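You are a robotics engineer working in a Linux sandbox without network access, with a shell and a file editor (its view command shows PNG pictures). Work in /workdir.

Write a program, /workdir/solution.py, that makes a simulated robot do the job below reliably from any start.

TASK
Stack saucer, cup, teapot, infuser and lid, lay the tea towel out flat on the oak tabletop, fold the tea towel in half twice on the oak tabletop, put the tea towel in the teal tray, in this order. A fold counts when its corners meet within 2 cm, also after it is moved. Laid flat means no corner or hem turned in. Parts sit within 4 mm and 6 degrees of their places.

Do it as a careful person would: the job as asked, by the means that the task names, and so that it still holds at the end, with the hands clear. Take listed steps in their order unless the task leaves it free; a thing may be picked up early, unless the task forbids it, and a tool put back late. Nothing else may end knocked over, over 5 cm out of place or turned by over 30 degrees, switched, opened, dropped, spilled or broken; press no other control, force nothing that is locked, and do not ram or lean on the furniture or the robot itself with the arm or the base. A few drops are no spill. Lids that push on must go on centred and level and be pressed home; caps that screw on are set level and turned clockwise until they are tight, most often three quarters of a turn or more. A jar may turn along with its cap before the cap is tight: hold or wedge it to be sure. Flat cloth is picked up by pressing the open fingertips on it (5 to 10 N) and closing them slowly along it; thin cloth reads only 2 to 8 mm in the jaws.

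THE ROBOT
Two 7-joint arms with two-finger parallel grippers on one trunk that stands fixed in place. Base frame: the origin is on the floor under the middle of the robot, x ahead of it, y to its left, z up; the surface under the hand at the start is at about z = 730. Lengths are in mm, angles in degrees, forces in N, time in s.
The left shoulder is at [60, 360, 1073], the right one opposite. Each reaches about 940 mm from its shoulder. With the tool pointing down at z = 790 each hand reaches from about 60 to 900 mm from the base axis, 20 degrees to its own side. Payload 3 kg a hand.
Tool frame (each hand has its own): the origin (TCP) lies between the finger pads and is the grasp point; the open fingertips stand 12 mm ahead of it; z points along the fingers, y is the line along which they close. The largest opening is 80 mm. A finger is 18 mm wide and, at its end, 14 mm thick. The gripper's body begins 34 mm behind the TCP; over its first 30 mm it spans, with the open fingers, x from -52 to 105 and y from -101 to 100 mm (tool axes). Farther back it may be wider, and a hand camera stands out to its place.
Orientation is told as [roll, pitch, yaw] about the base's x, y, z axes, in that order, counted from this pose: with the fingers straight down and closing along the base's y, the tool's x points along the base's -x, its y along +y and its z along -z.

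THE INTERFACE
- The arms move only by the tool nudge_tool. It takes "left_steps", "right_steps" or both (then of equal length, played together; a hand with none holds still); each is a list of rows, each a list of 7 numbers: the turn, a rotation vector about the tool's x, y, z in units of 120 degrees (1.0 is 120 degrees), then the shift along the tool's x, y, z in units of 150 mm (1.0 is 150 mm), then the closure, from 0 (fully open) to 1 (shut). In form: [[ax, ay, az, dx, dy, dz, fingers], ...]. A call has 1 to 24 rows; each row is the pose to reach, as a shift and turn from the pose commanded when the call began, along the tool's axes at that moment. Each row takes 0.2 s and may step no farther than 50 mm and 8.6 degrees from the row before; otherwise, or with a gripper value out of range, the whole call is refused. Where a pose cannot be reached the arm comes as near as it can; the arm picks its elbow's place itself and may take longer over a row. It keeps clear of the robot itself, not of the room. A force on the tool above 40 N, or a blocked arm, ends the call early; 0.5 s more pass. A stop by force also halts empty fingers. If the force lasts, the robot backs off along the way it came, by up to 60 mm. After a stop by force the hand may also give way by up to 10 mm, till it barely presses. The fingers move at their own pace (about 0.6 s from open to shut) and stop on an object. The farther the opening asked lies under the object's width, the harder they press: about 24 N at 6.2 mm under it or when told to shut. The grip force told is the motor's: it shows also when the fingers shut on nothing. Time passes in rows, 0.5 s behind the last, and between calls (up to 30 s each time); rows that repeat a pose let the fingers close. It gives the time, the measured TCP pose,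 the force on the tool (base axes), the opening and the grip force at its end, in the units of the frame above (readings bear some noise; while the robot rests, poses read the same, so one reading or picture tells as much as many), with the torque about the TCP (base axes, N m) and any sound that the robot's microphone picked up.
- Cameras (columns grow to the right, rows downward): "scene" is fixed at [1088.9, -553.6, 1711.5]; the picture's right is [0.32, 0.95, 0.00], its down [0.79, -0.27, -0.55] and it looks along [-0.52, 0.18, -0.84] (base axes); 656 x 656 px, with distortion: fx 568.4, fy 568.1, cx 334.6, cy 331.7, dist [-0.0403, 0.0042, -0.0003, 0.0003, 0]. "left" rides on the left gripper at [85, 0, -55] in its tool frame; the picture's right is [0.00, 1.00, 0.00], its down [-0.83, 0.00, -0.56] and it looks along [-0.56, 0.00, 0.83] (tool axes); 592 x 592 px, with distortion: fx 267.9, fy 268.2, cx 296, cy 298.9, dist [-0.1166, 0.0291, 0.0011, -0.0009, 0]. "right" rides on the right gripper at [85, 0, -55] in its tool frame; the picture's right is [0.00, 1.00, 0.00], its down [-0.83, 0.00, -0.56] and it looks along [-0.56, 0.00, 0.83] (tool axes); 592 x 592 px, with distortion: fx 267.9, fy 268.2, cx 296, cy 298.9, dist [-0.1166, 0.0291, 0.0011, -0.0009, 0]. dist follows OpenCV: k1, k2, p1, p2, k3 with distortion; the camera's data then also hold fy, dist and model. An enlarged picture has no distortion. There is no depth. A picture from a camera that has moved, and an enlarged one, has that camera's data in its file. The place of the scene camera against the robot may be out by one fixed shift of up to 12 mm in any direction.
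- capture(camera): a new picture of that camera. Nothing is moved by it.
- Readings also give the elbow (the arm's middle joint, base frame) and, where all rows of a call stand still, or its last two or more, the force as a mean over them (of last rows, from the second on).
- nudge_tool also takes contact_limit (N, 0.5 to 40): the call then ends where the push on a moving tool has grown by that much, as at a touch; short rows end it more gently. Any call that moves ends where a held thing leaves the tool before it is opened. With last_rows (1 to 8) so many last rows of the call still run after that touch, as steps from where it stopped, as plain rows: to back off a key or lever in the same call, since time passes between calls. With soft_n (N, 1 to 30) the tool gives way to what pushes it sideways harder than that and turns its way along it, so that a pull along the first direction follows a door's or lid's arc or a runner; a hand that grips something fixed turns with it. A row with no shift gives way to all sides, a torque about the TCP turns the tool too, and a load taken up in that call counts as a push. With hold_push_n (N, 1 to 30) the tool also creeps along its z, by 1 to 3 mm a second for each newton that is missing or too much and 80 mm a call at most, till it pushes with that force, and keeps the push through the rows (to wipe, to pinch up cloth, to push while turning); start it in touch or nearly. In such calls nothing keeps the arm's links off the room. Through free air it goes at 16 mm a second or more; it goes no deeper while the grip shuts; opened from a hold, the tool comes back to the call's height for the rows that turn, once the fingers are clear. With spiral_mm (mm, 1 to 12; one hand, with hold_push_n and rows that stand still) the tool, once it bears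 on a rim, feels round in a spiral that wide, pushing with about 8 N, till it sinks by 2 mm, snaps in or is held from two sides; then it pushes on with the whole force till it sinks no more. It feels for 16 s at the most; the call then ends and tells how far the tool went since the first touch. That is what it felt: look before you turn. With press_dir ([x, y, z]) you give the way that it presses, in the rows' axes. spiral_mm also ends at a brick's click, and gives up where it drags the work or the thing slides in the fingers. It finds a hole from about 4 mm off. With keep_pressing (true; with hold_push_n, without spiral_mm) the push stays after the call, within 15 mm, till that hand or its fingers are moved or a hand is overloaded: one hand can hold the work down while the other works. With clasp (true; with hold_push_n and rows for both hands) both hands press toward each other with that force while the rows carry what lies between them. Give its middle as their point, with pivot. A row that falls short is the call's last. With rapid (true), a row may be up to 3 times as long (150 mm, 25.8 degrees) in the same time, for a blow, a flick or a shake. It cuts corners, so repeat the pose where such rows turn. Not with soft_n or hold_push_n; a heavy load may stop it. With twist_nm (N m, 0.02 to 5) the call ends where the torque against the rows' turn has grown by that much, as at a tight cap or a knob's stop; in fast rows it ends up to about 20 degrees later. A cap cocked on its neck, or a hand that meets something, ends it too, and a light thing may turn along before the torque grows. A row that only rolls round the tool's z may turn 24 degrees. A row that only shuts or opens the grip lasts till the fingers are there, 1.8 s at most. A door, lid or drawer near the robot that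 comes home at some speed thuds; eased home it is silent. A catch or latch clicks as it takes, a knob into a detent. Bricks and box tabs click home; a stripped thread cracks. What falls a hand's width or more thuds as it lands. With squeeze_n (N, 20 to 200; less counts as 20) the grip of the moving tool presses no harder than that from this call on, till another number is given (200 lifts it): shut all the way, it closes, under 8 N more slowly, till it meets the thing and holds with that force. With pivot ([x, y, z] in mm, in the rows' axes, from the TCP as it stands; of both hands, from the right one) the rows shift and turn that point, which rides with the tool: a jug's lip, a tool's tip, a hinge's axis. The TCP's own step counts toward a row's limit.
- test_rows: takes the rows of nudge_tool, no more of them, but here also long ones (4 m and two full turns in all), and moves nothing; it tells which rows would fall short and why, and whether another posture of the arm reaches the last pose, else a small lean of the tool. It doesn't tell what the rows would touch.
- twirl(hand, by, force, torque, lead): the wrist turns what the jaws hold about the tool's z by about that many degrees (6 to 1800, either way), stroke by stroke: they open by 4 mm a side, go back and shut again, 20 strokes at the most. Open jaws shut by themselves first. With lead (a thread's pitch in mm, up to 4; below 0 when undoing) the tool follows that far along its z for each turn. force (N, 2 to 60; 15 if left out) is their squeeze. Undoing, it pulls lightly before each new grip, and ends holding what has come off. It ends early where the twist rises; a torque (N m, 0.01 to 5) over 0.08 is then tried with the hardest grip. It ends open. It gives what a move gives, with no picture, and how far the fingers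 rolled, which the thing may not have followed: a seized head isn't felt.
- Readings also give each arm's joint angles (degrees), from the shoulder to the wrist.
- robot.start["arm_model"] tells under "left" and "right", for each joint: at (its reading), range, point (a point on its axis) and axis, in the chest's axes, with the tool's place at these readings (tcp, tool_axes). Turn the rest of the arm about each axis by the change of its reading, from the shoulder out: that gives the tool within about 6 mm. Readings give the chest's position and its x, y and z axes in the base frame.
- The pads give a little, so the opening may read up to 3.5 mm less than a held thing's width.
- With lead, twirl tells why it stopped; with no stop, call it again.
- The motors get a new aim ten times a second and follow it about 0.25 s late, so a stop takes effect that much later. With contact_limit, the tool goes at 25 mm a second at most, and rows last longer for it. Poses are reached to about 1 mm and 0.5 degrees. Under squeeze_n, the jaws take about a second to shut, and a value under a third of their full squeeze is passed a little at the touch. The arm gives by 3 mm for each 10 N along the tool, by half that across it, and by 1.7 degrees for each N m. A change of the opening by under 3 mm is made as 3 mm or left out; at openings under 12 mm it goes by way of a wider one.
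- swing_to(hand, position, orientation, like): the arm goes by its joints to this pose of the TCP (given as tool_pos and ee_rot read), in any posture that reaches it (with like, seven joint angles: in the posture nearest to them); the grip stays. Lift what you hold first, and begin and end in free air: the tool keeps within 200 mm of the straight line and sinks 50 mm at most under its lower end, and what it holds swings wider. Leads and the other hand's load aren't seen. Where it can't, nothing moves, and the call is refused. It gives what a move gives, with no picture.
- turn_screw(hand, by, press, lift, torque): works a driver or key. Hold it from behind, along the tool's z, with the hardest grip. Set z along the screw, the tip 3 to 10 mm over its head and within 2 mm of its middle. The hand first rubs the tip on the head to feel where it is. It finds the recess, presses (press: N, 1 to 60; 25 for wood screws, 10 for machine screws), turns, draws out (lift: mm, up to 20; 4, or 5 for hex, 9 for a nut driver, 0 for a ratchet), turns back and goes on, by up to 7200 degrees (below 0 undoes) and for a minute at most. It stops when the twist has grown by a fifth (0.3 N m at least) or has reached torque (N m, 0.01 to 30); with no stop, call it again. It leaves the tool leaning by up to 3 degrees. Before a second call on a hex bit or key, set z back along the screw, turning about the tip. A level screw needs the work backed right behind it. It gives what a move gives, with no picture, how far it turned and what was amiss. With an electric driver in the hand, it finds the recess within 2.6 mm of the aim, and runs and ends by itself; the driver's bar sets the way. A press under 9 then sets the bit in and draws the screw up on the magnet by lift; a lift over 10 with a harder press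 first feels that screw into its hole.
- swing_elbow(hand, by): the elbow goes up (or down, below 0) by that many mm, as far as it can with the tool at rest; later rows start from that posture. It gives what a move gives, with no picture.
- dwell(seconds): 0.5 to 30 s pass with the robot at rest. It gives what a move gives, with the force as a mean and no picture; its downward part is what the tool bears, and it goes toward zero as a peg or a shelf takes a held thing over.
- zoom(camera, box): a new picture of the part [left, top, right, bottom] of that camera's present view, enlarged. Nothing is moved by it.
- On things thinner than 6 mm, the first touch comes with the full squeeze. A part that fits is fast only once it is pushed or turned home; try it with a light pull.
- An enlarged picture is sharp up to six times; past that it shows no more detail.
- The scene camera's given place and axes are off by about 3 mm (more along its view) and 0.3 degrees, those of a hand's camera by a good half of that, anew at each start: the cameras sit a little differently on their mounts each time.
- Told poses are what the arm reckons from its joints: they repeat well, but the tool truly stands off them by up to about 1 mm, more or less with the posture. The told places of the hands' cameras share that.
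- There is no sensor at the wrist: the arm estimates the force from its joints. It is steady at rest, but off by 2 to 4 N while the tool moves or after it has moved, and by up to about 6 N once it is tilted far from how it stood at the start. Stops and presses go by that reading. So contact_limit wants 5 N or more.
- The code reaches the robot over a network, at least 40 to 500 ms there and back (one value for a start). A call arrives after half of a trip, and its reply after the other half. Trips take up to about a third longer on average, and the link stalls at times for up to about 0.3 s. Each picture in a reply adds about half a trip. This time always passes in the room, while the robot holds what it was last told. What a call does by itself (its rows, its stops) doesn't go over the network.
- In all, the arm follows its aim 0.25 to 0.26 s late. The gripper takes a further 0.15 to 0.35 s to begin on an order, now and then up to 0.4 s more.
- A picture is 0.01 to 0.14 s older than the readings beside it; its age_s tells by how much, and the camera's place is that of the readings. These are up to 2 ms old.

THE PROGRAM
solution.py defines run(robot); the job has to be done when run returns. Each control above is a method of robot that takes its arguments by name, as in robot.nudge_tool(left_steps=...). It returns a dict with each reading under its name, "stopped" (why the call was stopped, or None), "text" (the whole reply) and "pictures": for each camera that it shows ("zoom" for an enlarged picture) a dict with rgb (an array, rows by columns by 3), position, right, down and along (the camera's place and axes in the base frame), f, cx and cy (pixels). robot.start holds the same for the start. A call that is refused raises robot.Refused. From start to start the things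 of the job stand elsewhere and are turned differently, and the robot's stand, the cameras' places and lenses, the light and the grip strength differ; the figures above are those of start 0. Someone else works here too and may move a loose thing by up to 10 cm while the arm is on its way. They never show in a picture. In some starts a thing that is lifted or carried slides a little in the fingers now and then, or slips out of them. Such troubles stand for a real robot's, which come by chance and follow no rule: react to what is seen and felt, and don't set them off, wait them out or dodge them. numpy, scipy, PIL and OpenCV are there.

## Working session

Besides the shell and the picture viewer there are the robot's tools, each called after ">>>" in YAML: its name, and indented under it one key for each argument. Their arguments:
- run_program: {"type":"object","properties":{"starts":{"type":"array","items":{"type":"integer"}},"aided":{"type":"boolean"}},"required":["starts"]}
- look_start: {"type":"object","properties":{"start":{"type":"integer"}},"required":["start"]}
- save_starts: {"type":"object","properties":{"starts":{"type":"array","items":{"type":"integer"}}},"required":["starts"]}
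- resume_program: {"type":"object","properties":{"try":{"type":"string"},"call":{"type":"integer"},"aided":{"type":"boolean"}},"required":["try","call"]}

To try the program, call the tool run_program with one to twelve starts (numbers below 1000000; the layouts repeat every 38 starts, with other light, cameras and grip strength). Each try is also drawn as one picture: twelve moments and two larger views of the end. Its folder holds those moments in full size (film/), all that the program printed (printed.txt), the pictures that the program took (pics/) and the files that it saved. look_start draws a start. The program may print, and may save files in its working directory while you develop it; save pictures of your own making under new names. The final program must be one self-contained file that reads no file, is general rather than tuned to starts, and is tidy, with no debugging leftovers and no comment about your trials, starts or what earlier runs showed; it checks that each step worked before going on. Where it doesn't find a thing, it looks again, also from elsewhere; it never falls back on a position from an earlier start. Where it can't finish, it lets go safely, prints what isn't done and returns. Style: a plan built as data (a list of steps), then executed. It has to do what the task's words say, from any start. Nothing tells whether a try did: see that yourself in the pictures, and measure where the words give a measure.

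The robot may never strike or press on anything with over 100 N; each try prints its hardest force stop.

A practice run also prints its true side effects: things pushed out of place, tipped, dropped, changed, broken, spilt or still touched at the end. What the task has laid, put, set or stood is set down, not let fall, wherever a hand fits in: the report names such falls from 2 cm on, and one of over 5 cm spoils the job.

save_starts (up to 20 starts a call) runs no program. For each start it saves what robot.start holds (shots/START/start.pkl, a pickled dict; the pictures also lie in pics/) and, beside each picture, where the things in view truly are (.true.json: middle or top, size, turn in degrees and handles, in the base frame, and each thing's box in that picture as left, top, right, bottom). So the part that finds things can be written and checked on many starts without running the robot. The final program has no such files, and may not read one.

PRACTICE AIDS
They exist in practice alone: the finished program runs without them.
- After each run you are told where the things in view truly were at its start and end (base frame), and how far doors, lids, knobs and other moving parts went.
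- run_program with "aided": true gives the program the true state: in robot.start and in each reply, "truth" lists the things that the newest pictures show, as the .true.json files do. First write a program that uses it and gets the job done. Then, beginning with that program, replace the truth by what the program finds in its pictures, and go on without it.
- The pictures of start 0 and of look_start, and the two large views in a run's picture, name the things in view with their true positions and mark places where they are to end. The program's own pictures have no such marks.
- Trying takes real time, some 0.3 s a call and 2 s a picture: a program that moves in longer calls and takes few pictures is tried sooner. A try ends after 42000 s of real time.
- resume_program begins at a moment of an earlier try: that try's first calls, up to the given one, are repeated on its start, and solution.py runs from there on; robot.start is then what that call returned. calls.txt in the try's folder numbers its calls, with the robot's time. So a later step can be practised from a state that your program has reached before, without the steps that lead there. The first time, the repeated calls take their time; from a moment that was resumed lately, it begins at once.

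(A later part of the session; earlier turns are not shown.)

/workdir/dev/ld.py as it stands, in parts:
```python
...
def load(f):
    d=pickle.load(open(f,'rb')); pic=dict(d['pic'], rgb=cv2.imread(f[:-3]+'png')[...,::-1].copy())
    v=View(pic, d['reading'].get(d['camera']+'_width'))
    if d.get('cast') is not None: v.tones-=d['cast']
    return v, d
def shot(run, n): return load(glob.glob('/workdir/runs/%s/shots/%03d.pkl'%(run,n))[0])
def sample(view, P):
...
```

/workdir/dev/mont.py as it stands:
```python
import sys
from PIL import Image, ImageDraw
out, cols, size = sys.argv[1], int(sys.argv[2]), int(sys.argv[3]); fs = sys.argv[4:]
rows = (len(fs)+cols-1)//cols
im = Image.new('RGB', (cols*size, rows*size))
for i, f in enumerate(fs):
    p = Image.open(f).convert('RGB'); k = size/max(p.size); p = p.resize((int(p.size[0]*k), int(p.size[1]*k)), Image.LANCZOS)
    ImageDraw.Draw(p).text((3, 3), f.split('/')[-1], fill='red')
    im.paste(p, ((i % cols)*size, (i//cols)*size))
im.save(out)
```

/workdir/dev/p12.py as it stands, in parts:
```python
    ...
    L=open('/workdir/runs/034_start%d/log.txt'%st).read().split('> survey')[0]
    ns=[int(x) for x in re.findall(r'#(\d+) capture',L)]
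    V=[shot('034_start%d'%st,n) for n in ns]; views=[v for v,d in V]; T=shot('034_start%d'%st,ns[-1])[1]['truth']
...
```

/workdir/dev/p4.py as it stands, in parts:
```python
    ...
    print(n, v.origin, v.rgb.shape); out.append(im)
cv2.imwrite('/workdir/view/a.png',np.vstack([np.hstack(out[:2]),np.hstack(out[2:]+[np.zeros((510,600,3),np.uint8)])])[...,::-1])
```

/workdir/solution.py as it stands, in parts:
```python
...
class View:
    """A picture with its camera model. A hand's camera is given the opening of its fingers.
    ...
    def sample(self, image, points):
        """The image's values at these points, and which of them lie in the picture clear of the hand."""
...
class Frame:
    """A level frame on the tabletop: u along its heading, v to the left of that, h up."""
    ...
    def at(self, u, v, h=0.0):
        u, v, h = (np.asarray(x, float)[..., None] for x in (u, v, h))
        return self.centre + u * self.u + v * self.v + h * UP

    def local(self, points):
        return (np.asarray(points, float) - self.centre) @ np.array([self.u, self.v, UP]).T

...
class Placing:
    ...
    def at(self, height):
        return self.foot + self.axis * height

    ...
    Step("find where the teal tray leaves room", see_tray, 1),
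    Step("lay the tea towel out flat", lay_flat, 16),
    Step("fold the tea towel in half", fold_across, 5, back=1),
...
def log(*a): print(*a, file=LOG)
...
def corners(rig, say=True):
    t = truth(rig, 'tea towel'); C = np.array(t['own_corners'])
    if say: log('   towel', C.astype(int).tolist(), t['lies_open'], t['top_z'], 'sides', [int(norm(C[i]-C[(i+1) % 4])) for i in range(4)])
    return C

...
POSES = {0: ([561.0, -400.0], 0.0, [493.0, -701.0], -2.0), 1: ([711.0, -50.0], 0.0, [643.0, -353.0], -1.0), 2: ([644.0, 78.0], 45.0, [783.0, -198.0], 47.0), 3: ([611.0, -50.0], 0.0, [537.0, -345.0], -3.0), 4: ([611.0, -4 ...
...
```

```bash
cd /workdir; for d in runs/05[3-9]* runs/06*; do grep -E -A2 "^   > (fold|tray) \[" $d/log.txt | grep -E "^   > (fold \[|tray \[|MISS (fold|tray))" | sed -e 's/TRUE.*//' -e 's/   > //' | paste - - | sed -e "s/^/${d:5} /" | cut -c1-230 | awk '{$3="";$4="";$5="";print}' ; done | grep -v " 2[0-9][0-9]\.[0-9], 2[78]" | grep -v "\[199\.[0-9], 2[78]"
```

```text
053_start3 fold    [16.1, -76.6, 0.0] -100.22 [192.6, 275.2] ([9.0, 4.4, 5.8, 0.9] 7.60) MISS fold pairs [270,-37,6] [270,-43,0] cross [-3,6,4] max 276 t 219.1
053_start3 fold    [73.7, -47.1, 0.0] 4.96 [146.2, 199.2] ([7.5, 5.4, 13.9, 5.6] 10.82) MISS fold pairs [37,4,0] [11,-13,0] cross [8,8,0] max 37 t 262.2
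053_start3 tray    [106.5, 88.5, 2.0] MISS tray pairs [4,-2,-4] [-12,0,-3] cross [9,-16,0] max 24 t 306.6
054_start3 fold    [24.7, -23.6, 0.0] -15.52 [188.1, 285.5] ([13.2, 9.2, 8.7, 7.4] 9.86) MISS fold [[6,-150,2],[-4,128,4],[5,149,1],[-6,-127,2]] f1 [26,23] max 298 w [] t 215.1
058_start3 fold    [-188.2, -58.4, 0.0] -178.41 [195.7, 274.9] ([3.7, 1.6, 7.0, 1.3] 4.51) MISS fold [[-11,123,7],[20,-117,2],[1,-143,2],[-9,136,1]] f1 [14,32] max 279 w [] t 212.2
058_start3 fold    [62.0, -62.8, 0.0] 6.09 [150.6, 207.3] ([12.6, 9.1, 16.9, 9.9] 11.92) MISS fold [[24,25,1],[9,-25,4],[-15,-4,3],[-17,3,1]] f1 [47,32] max 52 w [] t 259.2
059_start3 fold    [-177.8, -62.1, 0.0] -180.12 [201.0, 276.1] ([5.3, 3.9, 3.0, 1.5] 3.38) MISS fold [[-2,139,6],[-3,-137,1],[4,-139,1],[1,138,1]] f1 [6,7] max 278 w [] t 219.4
059_start3 fold    [47.3, -56.9, 0.0] -0.51 [146.4, 201.9] ([5.7, 8.3, 4.2, 0.9] 5.07) MISS fold [[11,3,1],[0,1,3],[-7,-2,2],[-3,-3,1]] f1 [15,8] max 18 w [] t 268.4
060_start3 fold    [-188.9, -56.8, 0.0] -177.99 [200.1, 277.9] ([6.3, 4.3, 3.1, 2.5] 4.11) MISS fold [[-9,128,6],[10,-122,4],[4,-142,1],[-4,136,1]] f1 [11,21] max 277 w [] t 213.0
060_start3 fold    [65.1, -81.9, 0.0] 3.84 [159.4, 205.2] ([16.0, 24.8, 11.9, 1.6] 17.83) MISS fold [[11,24,1],[-4,5,5],[-6,7,3],[-2,-35,1]] f1 [60,3] max 60 w [] t 268.4
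060_start3 tray    [105.3, 101.6, 2.0] MISS tray [[9,19,5],[10,2,13],[0,-2,18],[-19,-19,44]] f1 [61,12] max 60 w [] t 314.2
061_start3 fold    [4.7, -27.7, 0.0] -39.35 [141.3, 197.6] ([7.7, 6.2, 4.4, 4.3] 6.53) MISS fold [[10,-12,1],[-8,8,4],[-10,16,1],[8,-11,1]] f1 [2,9] max 34 w [] t 263.6
061_start3 tray    [106.3, 77.0, 2.0] MISS tray [[5,-2,5],[9,-7,10],[-3,8,10],[-11,1,5]] f1 [16,19] max 21 w [] t 318.6
062_start457 fold    [-176.4, -61.0, 0.0] -179.79 [201.0, 276.9] [4.6, 3.3, 0.4, 1.4] 3.89 1.02 MISS fold [[1,138,1],[1,-138,1],[1,-138,5],[-2,138,5]] f1 [5,4] max 276 w [] t 508.8
062_start458 fold    [-76.1, -7.4, 0.0] -52.41 [174.7, 159.5] [0.5, 19.2, 13.5, 13.3] 23.59 0.99 MISS fold [[-48,-21,1],[54,-8,1],[46,24,1],[-52,5,1]] f1 [26,33] max 106 w [] t 682.7
062_start463 fold    [-59.1, -42.4, 0.0] 14.84 [201.3, 278.4] [1.3, 6.0, 2.8, 2.0] 4.33 1.03 MISS fold [[-1,133,1],[-4,-139,2],[1,-136,1],[3,141,1]] f1 [9,6] max 280 w [] t 389.5
062_start463 fold    [-59.9, -43.5, 0.0] 15.18 [201.7, 279.2] [1.8, 4.7, 2.8, 1.9] 3.12 1.03 MISS fold [[4,-136,5],[3,137,1],[-3,137,3],[-4,-139,8]] f1 [9,7] max 276 w [] t 643.0
063_start495 fold    [-189.5, -56.6, 0.0] -179.28 [142.3, 201.5] [7.3, 2.9, 1.2, 2.2] 4.83 1.03 MISS fold [[10,-3,1],[-6,-2,3],[-4,2,2],[-1,3,1]] f1 [13,5] max 16 top 19 w [] t 320.3
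063_start495 tray    [102.6, 58.2, 2.0] MISS tray [[3,-5,5],[6,2,10],[-5,2,6],[-3,1,5]] f1 [8,12] max 11 top 35 w [] t 394.3
063_start517 fold    [-175.8, -58.6, 0.0] -179.87 [202.9, 283.3] [6.8, 3.8, 3.0, 0.5] 4.66 1.05 MISS fold [[-4,142,3],[-2,-136,2],[5,-141,1],[1,135,1]] f1 [8,8] max 282 top 17 w [] t 393.1
063_start517 fold    [-154.1, -80.8, 0.0] -96.44 [145.0, 205.2] [4.1, 4.9, 4.0, 2.5] 3.15 1.07 MISS fold [[5,-1,1],[0,4,5],[-3,4,3],[-2,-7,2]] f1 [10,3] max 11 top 17 w [] t 506.3
063_start528 fold    [-176.5, -56.2, 0.0] -179.62 [201.9, 279.0] [4.3, 6.8, 1.5, 1.7] 5.55 1.03 MISS fold [[-2,-133,14],[-3,140,1],[2,132,1],[4,-139,9]] f1 [9,9] max 279 top 16 w [] t 346.8
```

```bash
cd /workdir; cat dev/mock.py; grep -n "def pooled" -A14 dev/sight.py; grep -n "class Frame" -A32 dev/sight.py
```

```text
# smoke test of solution.py on a kinematics-free mock robot: python dev/mock.py START [-v]
import sys, pickle, json, inspect as insp, numpy as np, cv2, time
from scipy.spatial.transform import Rotation
G={'__name__':'sol'}; exec(compile(open('/workdir/solution.py').read(),'solution.py','exec'),G)
globals().update({k:G[k] for k in ('Frame','TOOL_DOWN','CAMERA_AT','CAMERA_AXES','UP','Placing','PARTS','bearing','norm','unit','at_height')})
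N=int(sys.argv[1]); S=pickle.load(open('/workdir/shots/%d/start.pkl'%N,'rb')); T={}
for c in ('scene','left','right'):
    d=json.load(open('/workdir/shots/%d/pics/000_%s.true.json'%(N,c)))
    for t in (d if isinstance(d,list) else d['things']): T[t['name']]=t
t=T['oak tabletop']; TB=Frame(np.array(t.get('top',t.get('centre')),float),t['yaw']+90)
def rect(u,v,a,b): return TB.at(u+np.array([-a,a,a,-a])/2,v+np.array([-b,-b,b,b])/2)
class Mock:
    class Refused(Exception): pass
    def __init__(s):
        s.start=dict(S,truth=list(T.values())); s.r={k:v for k,v in S.items() if k not in('pictures','truth')}; s.t=0; s.state='heap'; s.rounds=0; s.calls=0
        s.pose={h:(np.array(S[h+'_tool_pos'],float),Rotation.from_euler('xyz',S[h+'_ee_rot'],degrees=True).as_matrix()@TOOL_DOWN) for h in('left','right')}
    def reply(s,stopped=None,**k):
        for h,(p,a) in s.pose.items(): s.r[h+'_tool_pos']=p.round(2).tolist(); s.r[h+'_ee_rot']=Rotation.from_matrix(a@TOOL_DOWN).as_euler('xyz',degrees=True).round(2).tolist()
        s.r['time_s']=round(s.t,1); s.calls+=1; return dict(s.r,stopped=stopped,text='',**k)
    def frames(s): return {f.function:f.frame.f_locals for f in insp.stack(0)}
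    def nudge_tool(s,**k):
        F=s.frames(); stopped=None
        for h in('left','right'):
            rows=k.get(h+'_steps')
            if not rows: continue
            R=np.array(rows); assert 1<=len(R)<=24 and R.shape[1]==7 and np.isfinite(R).all()
            assert norm(np.diff(np.vstack([np.zeros(3),R[:,3:6]*150]),axis=0)).max()<=(150.01 if k.get('rapid') else 50.01)
            q=Rotation.from_rotvec(np.vstack([np.zeros(3),R[:,:3]*120]),degrees=True); d=(q[:-1].inv()*q[1:]).as_rotvec(degrees=True)
            assert np.all((norm(d)<(25.8 if k.get('rapid') else 8.61))|((norm(d[:,:2])<1e-3)&(norm(d)<24))),d
            p,a=s.pose[h]; r=R[-1].copy()
            if 'stretch' in F: stopped='touch'; r[3:6]*=max(0,1-(30 if F['stretch']['longest']>400 else 60)/2/norm(r[3:6]*150))
            if 'lower' in F and 'contact_limit' in k: stopped='touch'; r[3:6]*=1-F['lower']['beyond']/norm(r[3:6]*150)
            p,a=p+a@r[3:6]*150,a@q[-1].as_matrix()
            if 'hold_push_n' in k: p=at_height(p,744.)
            s.pose[h]=(p,a); w=80*(1-r[6]); part=next((f['part'] for f in F.values() if isinstance(f.get('part'),G['Part'])),None)
            s.r[h+'_width']=w if w>1 else part.jaws[1] if part and part.jaws else 2.0
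            if 1<w<2: s.r[h+'_width']=4.3
            if 'lay_fold' in F: s.lay=(F['lay_fold'].get('lay'),F['lay_fold']['hang'])
        s.t+=0.2*len(R)+0.8
        if 'release' in F and F['release']['hands']: s.dropped=s.pose[F['release']['hands'][0]][0]
        if 'spread' in F and 'stretch' in F: s.rounds+=1
        for name in('spread','draw_onto_table','fold_across','fold_again','put_away'):
            if name in F and 'release' in F and 'move_folded' not in F: s.state=name
        return s.reply(stopped)
    def test_rows(s,**k):
        assert all(len(v)<=24 for v in k.values()); return {'text':''}
    def swing_to(s,**k): return s.reply()
    def dwell(s,**k): return s.reply()
    def towel(s):
        F=s.frames()
        if 'take_next_corner' in F:
            f=F['take_next_corner']; tip=at_height(f['place'],730); p=at_height(f['held'],730); w=np.cross(UP,unit(p-tip))*np.sign(np.cross(p-tip,TB.u)[2])*150
            return np.array([tip,p,tip+w])
        J=G['JOB'][0]
        if 'spread' in F: return rect(-120,G['lane'](J),330,270)
        def fr(a,b): return Frame(J.towel,J.crease).at(np.array([-a,a,a,-a])/2,np.array([-b,-b,b,b])/2)
        if s.state=='draw_onto_table' and s.rounds==1: return np.array([TB.at(-276,-160),TB.at(60,-160),TB.at(116,-100),TB.at(116,110),TB.at(-276,110)])
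        if s.state=='fold_across' or (s.state=='fold_again' and 'bring_within_reach' in F): return fr(199,275)
        if s.state=='fold_again': return fr(140,198)
        if s.state=='put_away': return G['tray_frame'](J).at(np.array([-99,99,99,-99]),np.array([-70,-70,70,70]))
        if s.state=='heap': return TB.at([-70,-105,-20,80,-10],[30,-75,-40,100,70])
        return rect(-120,G['lane'](J),340,270) if s.state=='spread' else rect(-80,G['lane'](J),397,273)
    def capture(s,camera,name=None):
        pic=dict(S['pictures'][camera])
        if camera!='scene':
            p,a=s.pose[camera]; ax=CAMERA_AXES@a.T; pic.update(position=p+a@CAMERA_AT,right=ax[0],down=ax[1],along=ax[2])
        n=pic['rgb'].shape[0]; px=np.stack(np.meshgrid(np.arange(n),np.arange(n)),-1).reshape(-1,1,2).astype(np.float32)
        xy=cv2.undistortPoints(px,np.array([[pic['f'],0,pic['cx']],[0,pic['fy'],pic['cy']],[0,0,1]]),np.array(pic['dist'],float))[:,0]
        ray=np.c_[xy,np.ones(len(xy))]@np.array([pic['right'],pic['down'],pic['along']]); o=np.array(pic['position'])
        rgb=np.full((n*n,3),90,np.uint8)
        for poly,h,col in((rect(0,0,572,840),0,(185,144,98)),(rect(-71,278,350,240),14,(150,95,62)),(rect(-80,-300,250,182),35,(50,125,125)),(s.towel(),2,(190,200,70))):
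            P=o+ray*((730+h-o[2])/np.minimum(ray[:,2:],-1e-3)); m=np.zeros((1500,1500),np.uint8)
            cv2.fillPoly(m,[((poly[:,:2]+[200,900])*16).astype(np.int32)],1,shift=4); ij=np.clip(np.round(P[:,:2]+[200,900]),0,1499).astype(int)
            rgb[m[ij[:,1],ij[:,0]]>0]=col
        F=s.frames()
        if 'take_lowest_corner' in F:
            top=s.pose[F['take_lowest_corner']['holder']][0]; L=400 if F['take_short_edge']['count']==0 else 450; tip=top+[40,-30,-L]
            V=G['View'](dict(pic,rgb=np.zeros((n,n,3),np.uint8))); m=np.full((n,n,3),90,np.uint8)
            for poly in ([tip,tip+[60,60,80],tip+[0,0,200],tip+[-60,-60,80]],): cv2.fillPoly(m,[V.project(np.array(poly)).astype(np.int32)],(190,200,70))
            rgb=m
        pic['rgb']=rgb.reshape(n,n,3); return s.reply(pictures={name or camera:pic})
    def zoom(s,camera,box): return s.capture(camera,'zoom')
AT=[(-176,230),(-41,230),(47,307),(-106,353),(-193,353)]
G['search_parts']=lambda views,parts,table,taken=():{p:Placing(TB.at(*AT[PARTS.index(p)],4.),UP) for p in parts}
G['handle_heading']=lambda v,p,pl: pl.handle or TB.angle+90
G['fit_part']=lambda v,p,g,search=6.:(Placing(g.foot.copy(),g.axis,g.handle),0.7)
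G['mark_match']=lambda *a,**k:0.9
G['study']=lambda job:None; G['START']=N; G['LIMIT']=900
if 'log' in G:
    cv2.imwrite=lambda *a:None; G['os'].makedirs=lambda *a,**k:None; G['open']=lambda *a:open('/dev/null','wb')
    G['log']=lambda *a: print(*[(str(x)[-700:] if 'Traceback' in str(x) else str(x))[:1500 if 'Traceback' in str(x) else 200] for x in a]) if '-v' in sys.argv or any(k in ' '.join(map(str,a)) for k in('FAILED','Traceback')) else None
m=Mock(); t=time.time(); G['run'](m); print(N,'state',m.state,'sim s',round(m.t),'calls',m.calls,'cpu %.0f'%(time.time()-t))
57:def pooled(views, images, points):
58-    """The mean of the images at these points over the views that show them, and how many do."""
59-    samples = [view.sample(image, points) for view, image in zip(views, images)]
60-    count = sum(seen.astype(float) for _, seen in samples)
61-    return sum(values * seen for values, seen in samples) / np.maximum(count, 1), count
62-
63-
64-def outline_contrast(views, images, frame, half, band, sides, h=0.0):
65-    """How much more the images hold just inside these sides of a rectangle than just outside."""
66-    along, depth = np.linspace(-0.85, 0.85, 40)[:, None], np.linspace(0.1, 1.0, 4)[None] * band
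67-    contrasts = []
68-    for axis, sign in sides:
69-        offsets = np.array([half[axis] - depth, half[axis] + depth]) * sign
70-        places = (offsets, along * half[1]) if axis == 0 else (along * half[0], offsets)
71-        values, count = pooled(views, images, frame.at(*np.broadcast_arrays(*places), h))
14:class Frame:
15-    """A level frame on the tabletop: u along its heading, v to the left of that, h up."""
16-
17-    def __init__(self, centre, angle):
18-        self.centre, self.angle = at_height(centre, TABLE_Z), float(angle)
19-        self.u, self.v = bearing(angle), bearing(angle + 90)
20-
21-    def at(self, u, v, h=0.0):
22-        u, v, h = (np.asarray(x, float)[..., None] for x in (u, v, h))
23-        return self.centre + u * self.u + v * self.v + h * UP
24-
25-    def local(self, points):
26-        return (np.asarray(points, float) - self.centre) @ np.array([self.u, self.v, UP]).T
27-
28-    def outside(self, half, points):
29-        """How far points lie outside a rectangle of these half sizes round the frame's centre."""
30-        return (np.abs(self.local(points)[..., :2]) - half).max(-1)
31-
32-    def grid(self, half_u, half_v, step, h=0.0):
33-        u, v = (np.arange(-round(half / step), round(half / step) + 1) * step for half in (half_u, half_v))
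34-        return self.at(*np.meshgrid(u, v, indexing="ij"), h)
35-
36-
37-def tealness(view):
38-    return ramp(-view.tones[..., 0], 0.2, 0.4) * ramp(view.tones[..., 1], -0.3, -0.15)
39-
40-
41-def woodness(view):
42-    return ramp(view.tones[..., 0] + view.tones[..., 1], 0.3, 0.52) * ramp(view.tones[..., 2], 3.6, 4.0)
43-
44-
45-def brownness(view):
46-    red, yellow, _ = np.moveaxis(view.tones, -1, 0)
```

```bash
cd /workdir; cat > /tmp/fl.py <<'E'
import sys,pickle,numpy as np,cv2,re,glob
G={'__name__':'sol'}; exec(compile(open('/workdir/solution.py').read(),'solution.py','exec'),G); globals().update(G)
ims=[]
for d in sorted(glob.glob('/workdir/runs/%s*'%sys.argv[1])):
    L=open(d+'/log.txt').read().split('\n'); caps=[]; s=int(d.split('start')[1]); c,a,_,_=POSES[s%38]; T=Frame((*c,0),a)
    for i,l in enumerate(L):
        m=re.match(r'#(\d+) capture',l)
        if m: caps.append(int(m.group(1)))
        if l.startswith('   > flat') and float(l.split()[-1])>0.9:
            k=pickle.load(open(d+'/shots/%03d.pkl'%caps[-1],'rb')); v=View(dict(k['pic'],rgb=cv2.imread(d+'/shots/%03d.png'%caps[-1])))
            m=T.local(np.array(k['truth']['tea towel']['own_corners'],float).mean(0))
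            P=T.at(*np.meshgrid(m[0]+np.arange(220,-220,-1.),m[1]+np.arange(160,-160,-1.),indexing='ij'),2.)
            im=v.sample(v.rgb,P)[0].copy(); cv2.putText(im,'%d #%d'%(s,caps[-1]),(3,14),0,0.5,(0,255,0),1); ims.append(im)
cols=6
while len(ims)%cols: ims.append(0*ims[0])
cv2.imwrite('/workdir/view/a.png',np.vstack([np.hstack(ims[i:i+cols]) for i in range(0,len(ims),cols)]))
E
python /tmp/fl.py '06[23]'
```

```text
(no output)
```

View /workdir/view/a.png

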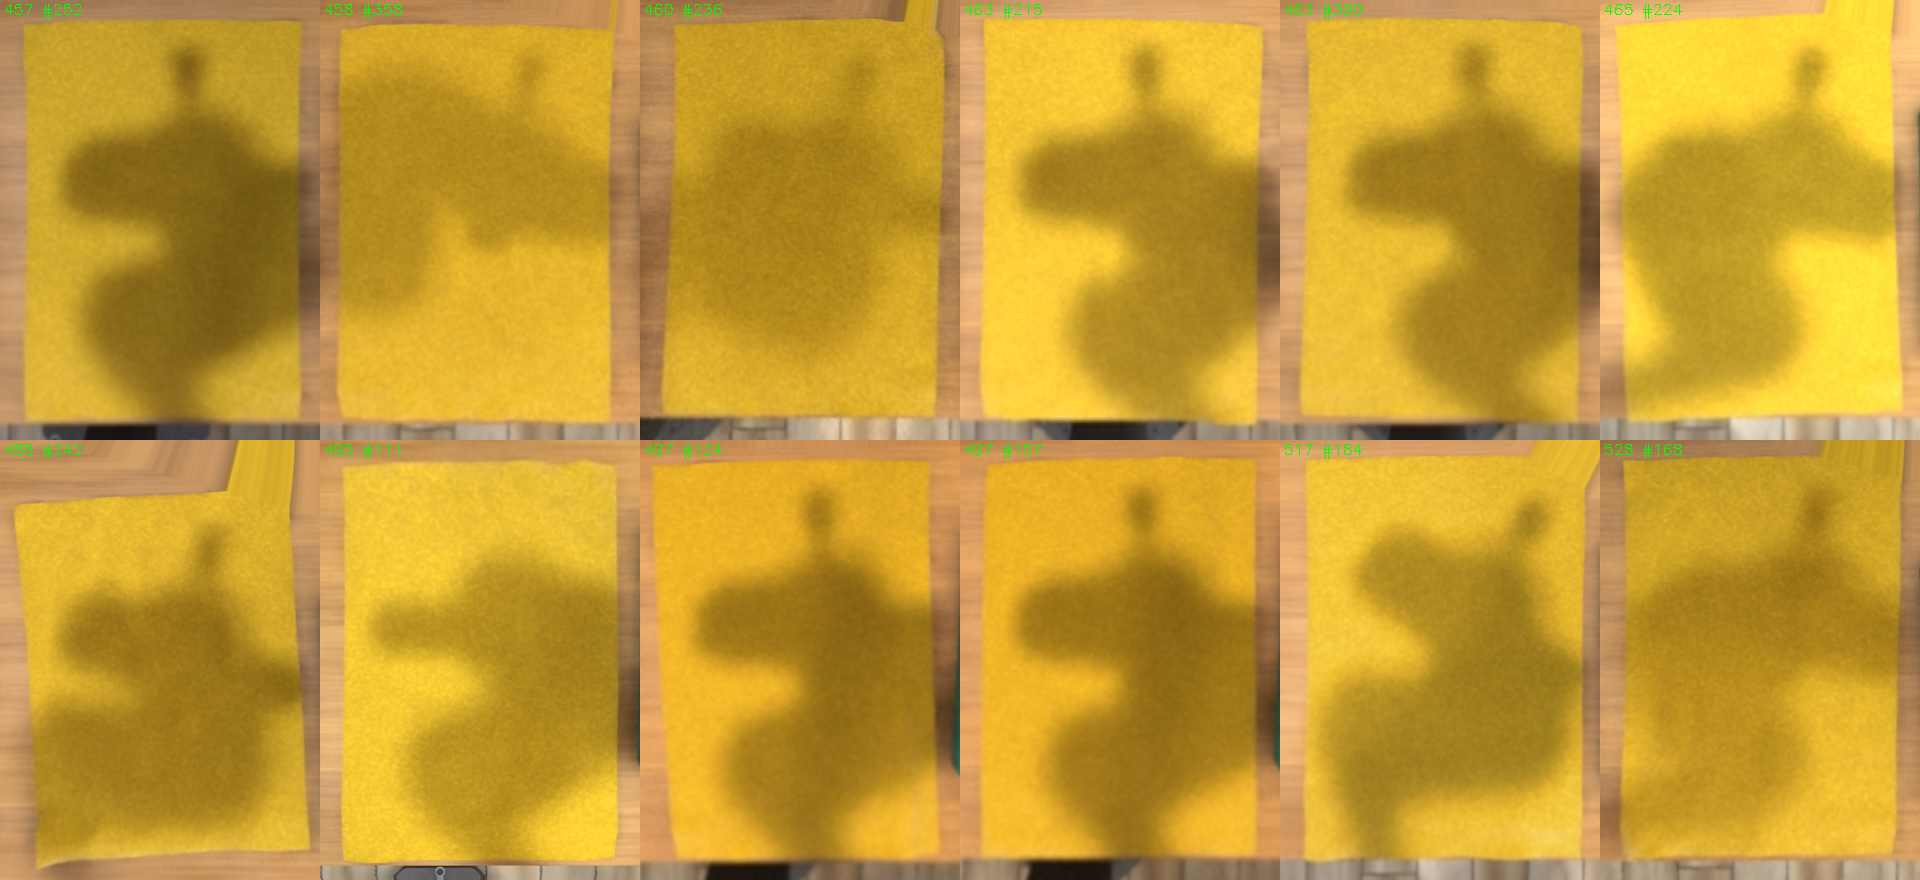

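```bash
cd /workdir; F=""; for s in 495 517 528; do for n in $(grep -B1 -E "MISS (thin|pinch2)" runs/063_start$s/log.txt | grep -oE "^#[0-9]+ zoom" | tr -dc '0-9\n'); do F="$F runs/063_start$s/shots/$(printf %03d $n).png"; done; done; python dev/mont.py view/a.png 5 360 $F
```

```text
(no output)
```

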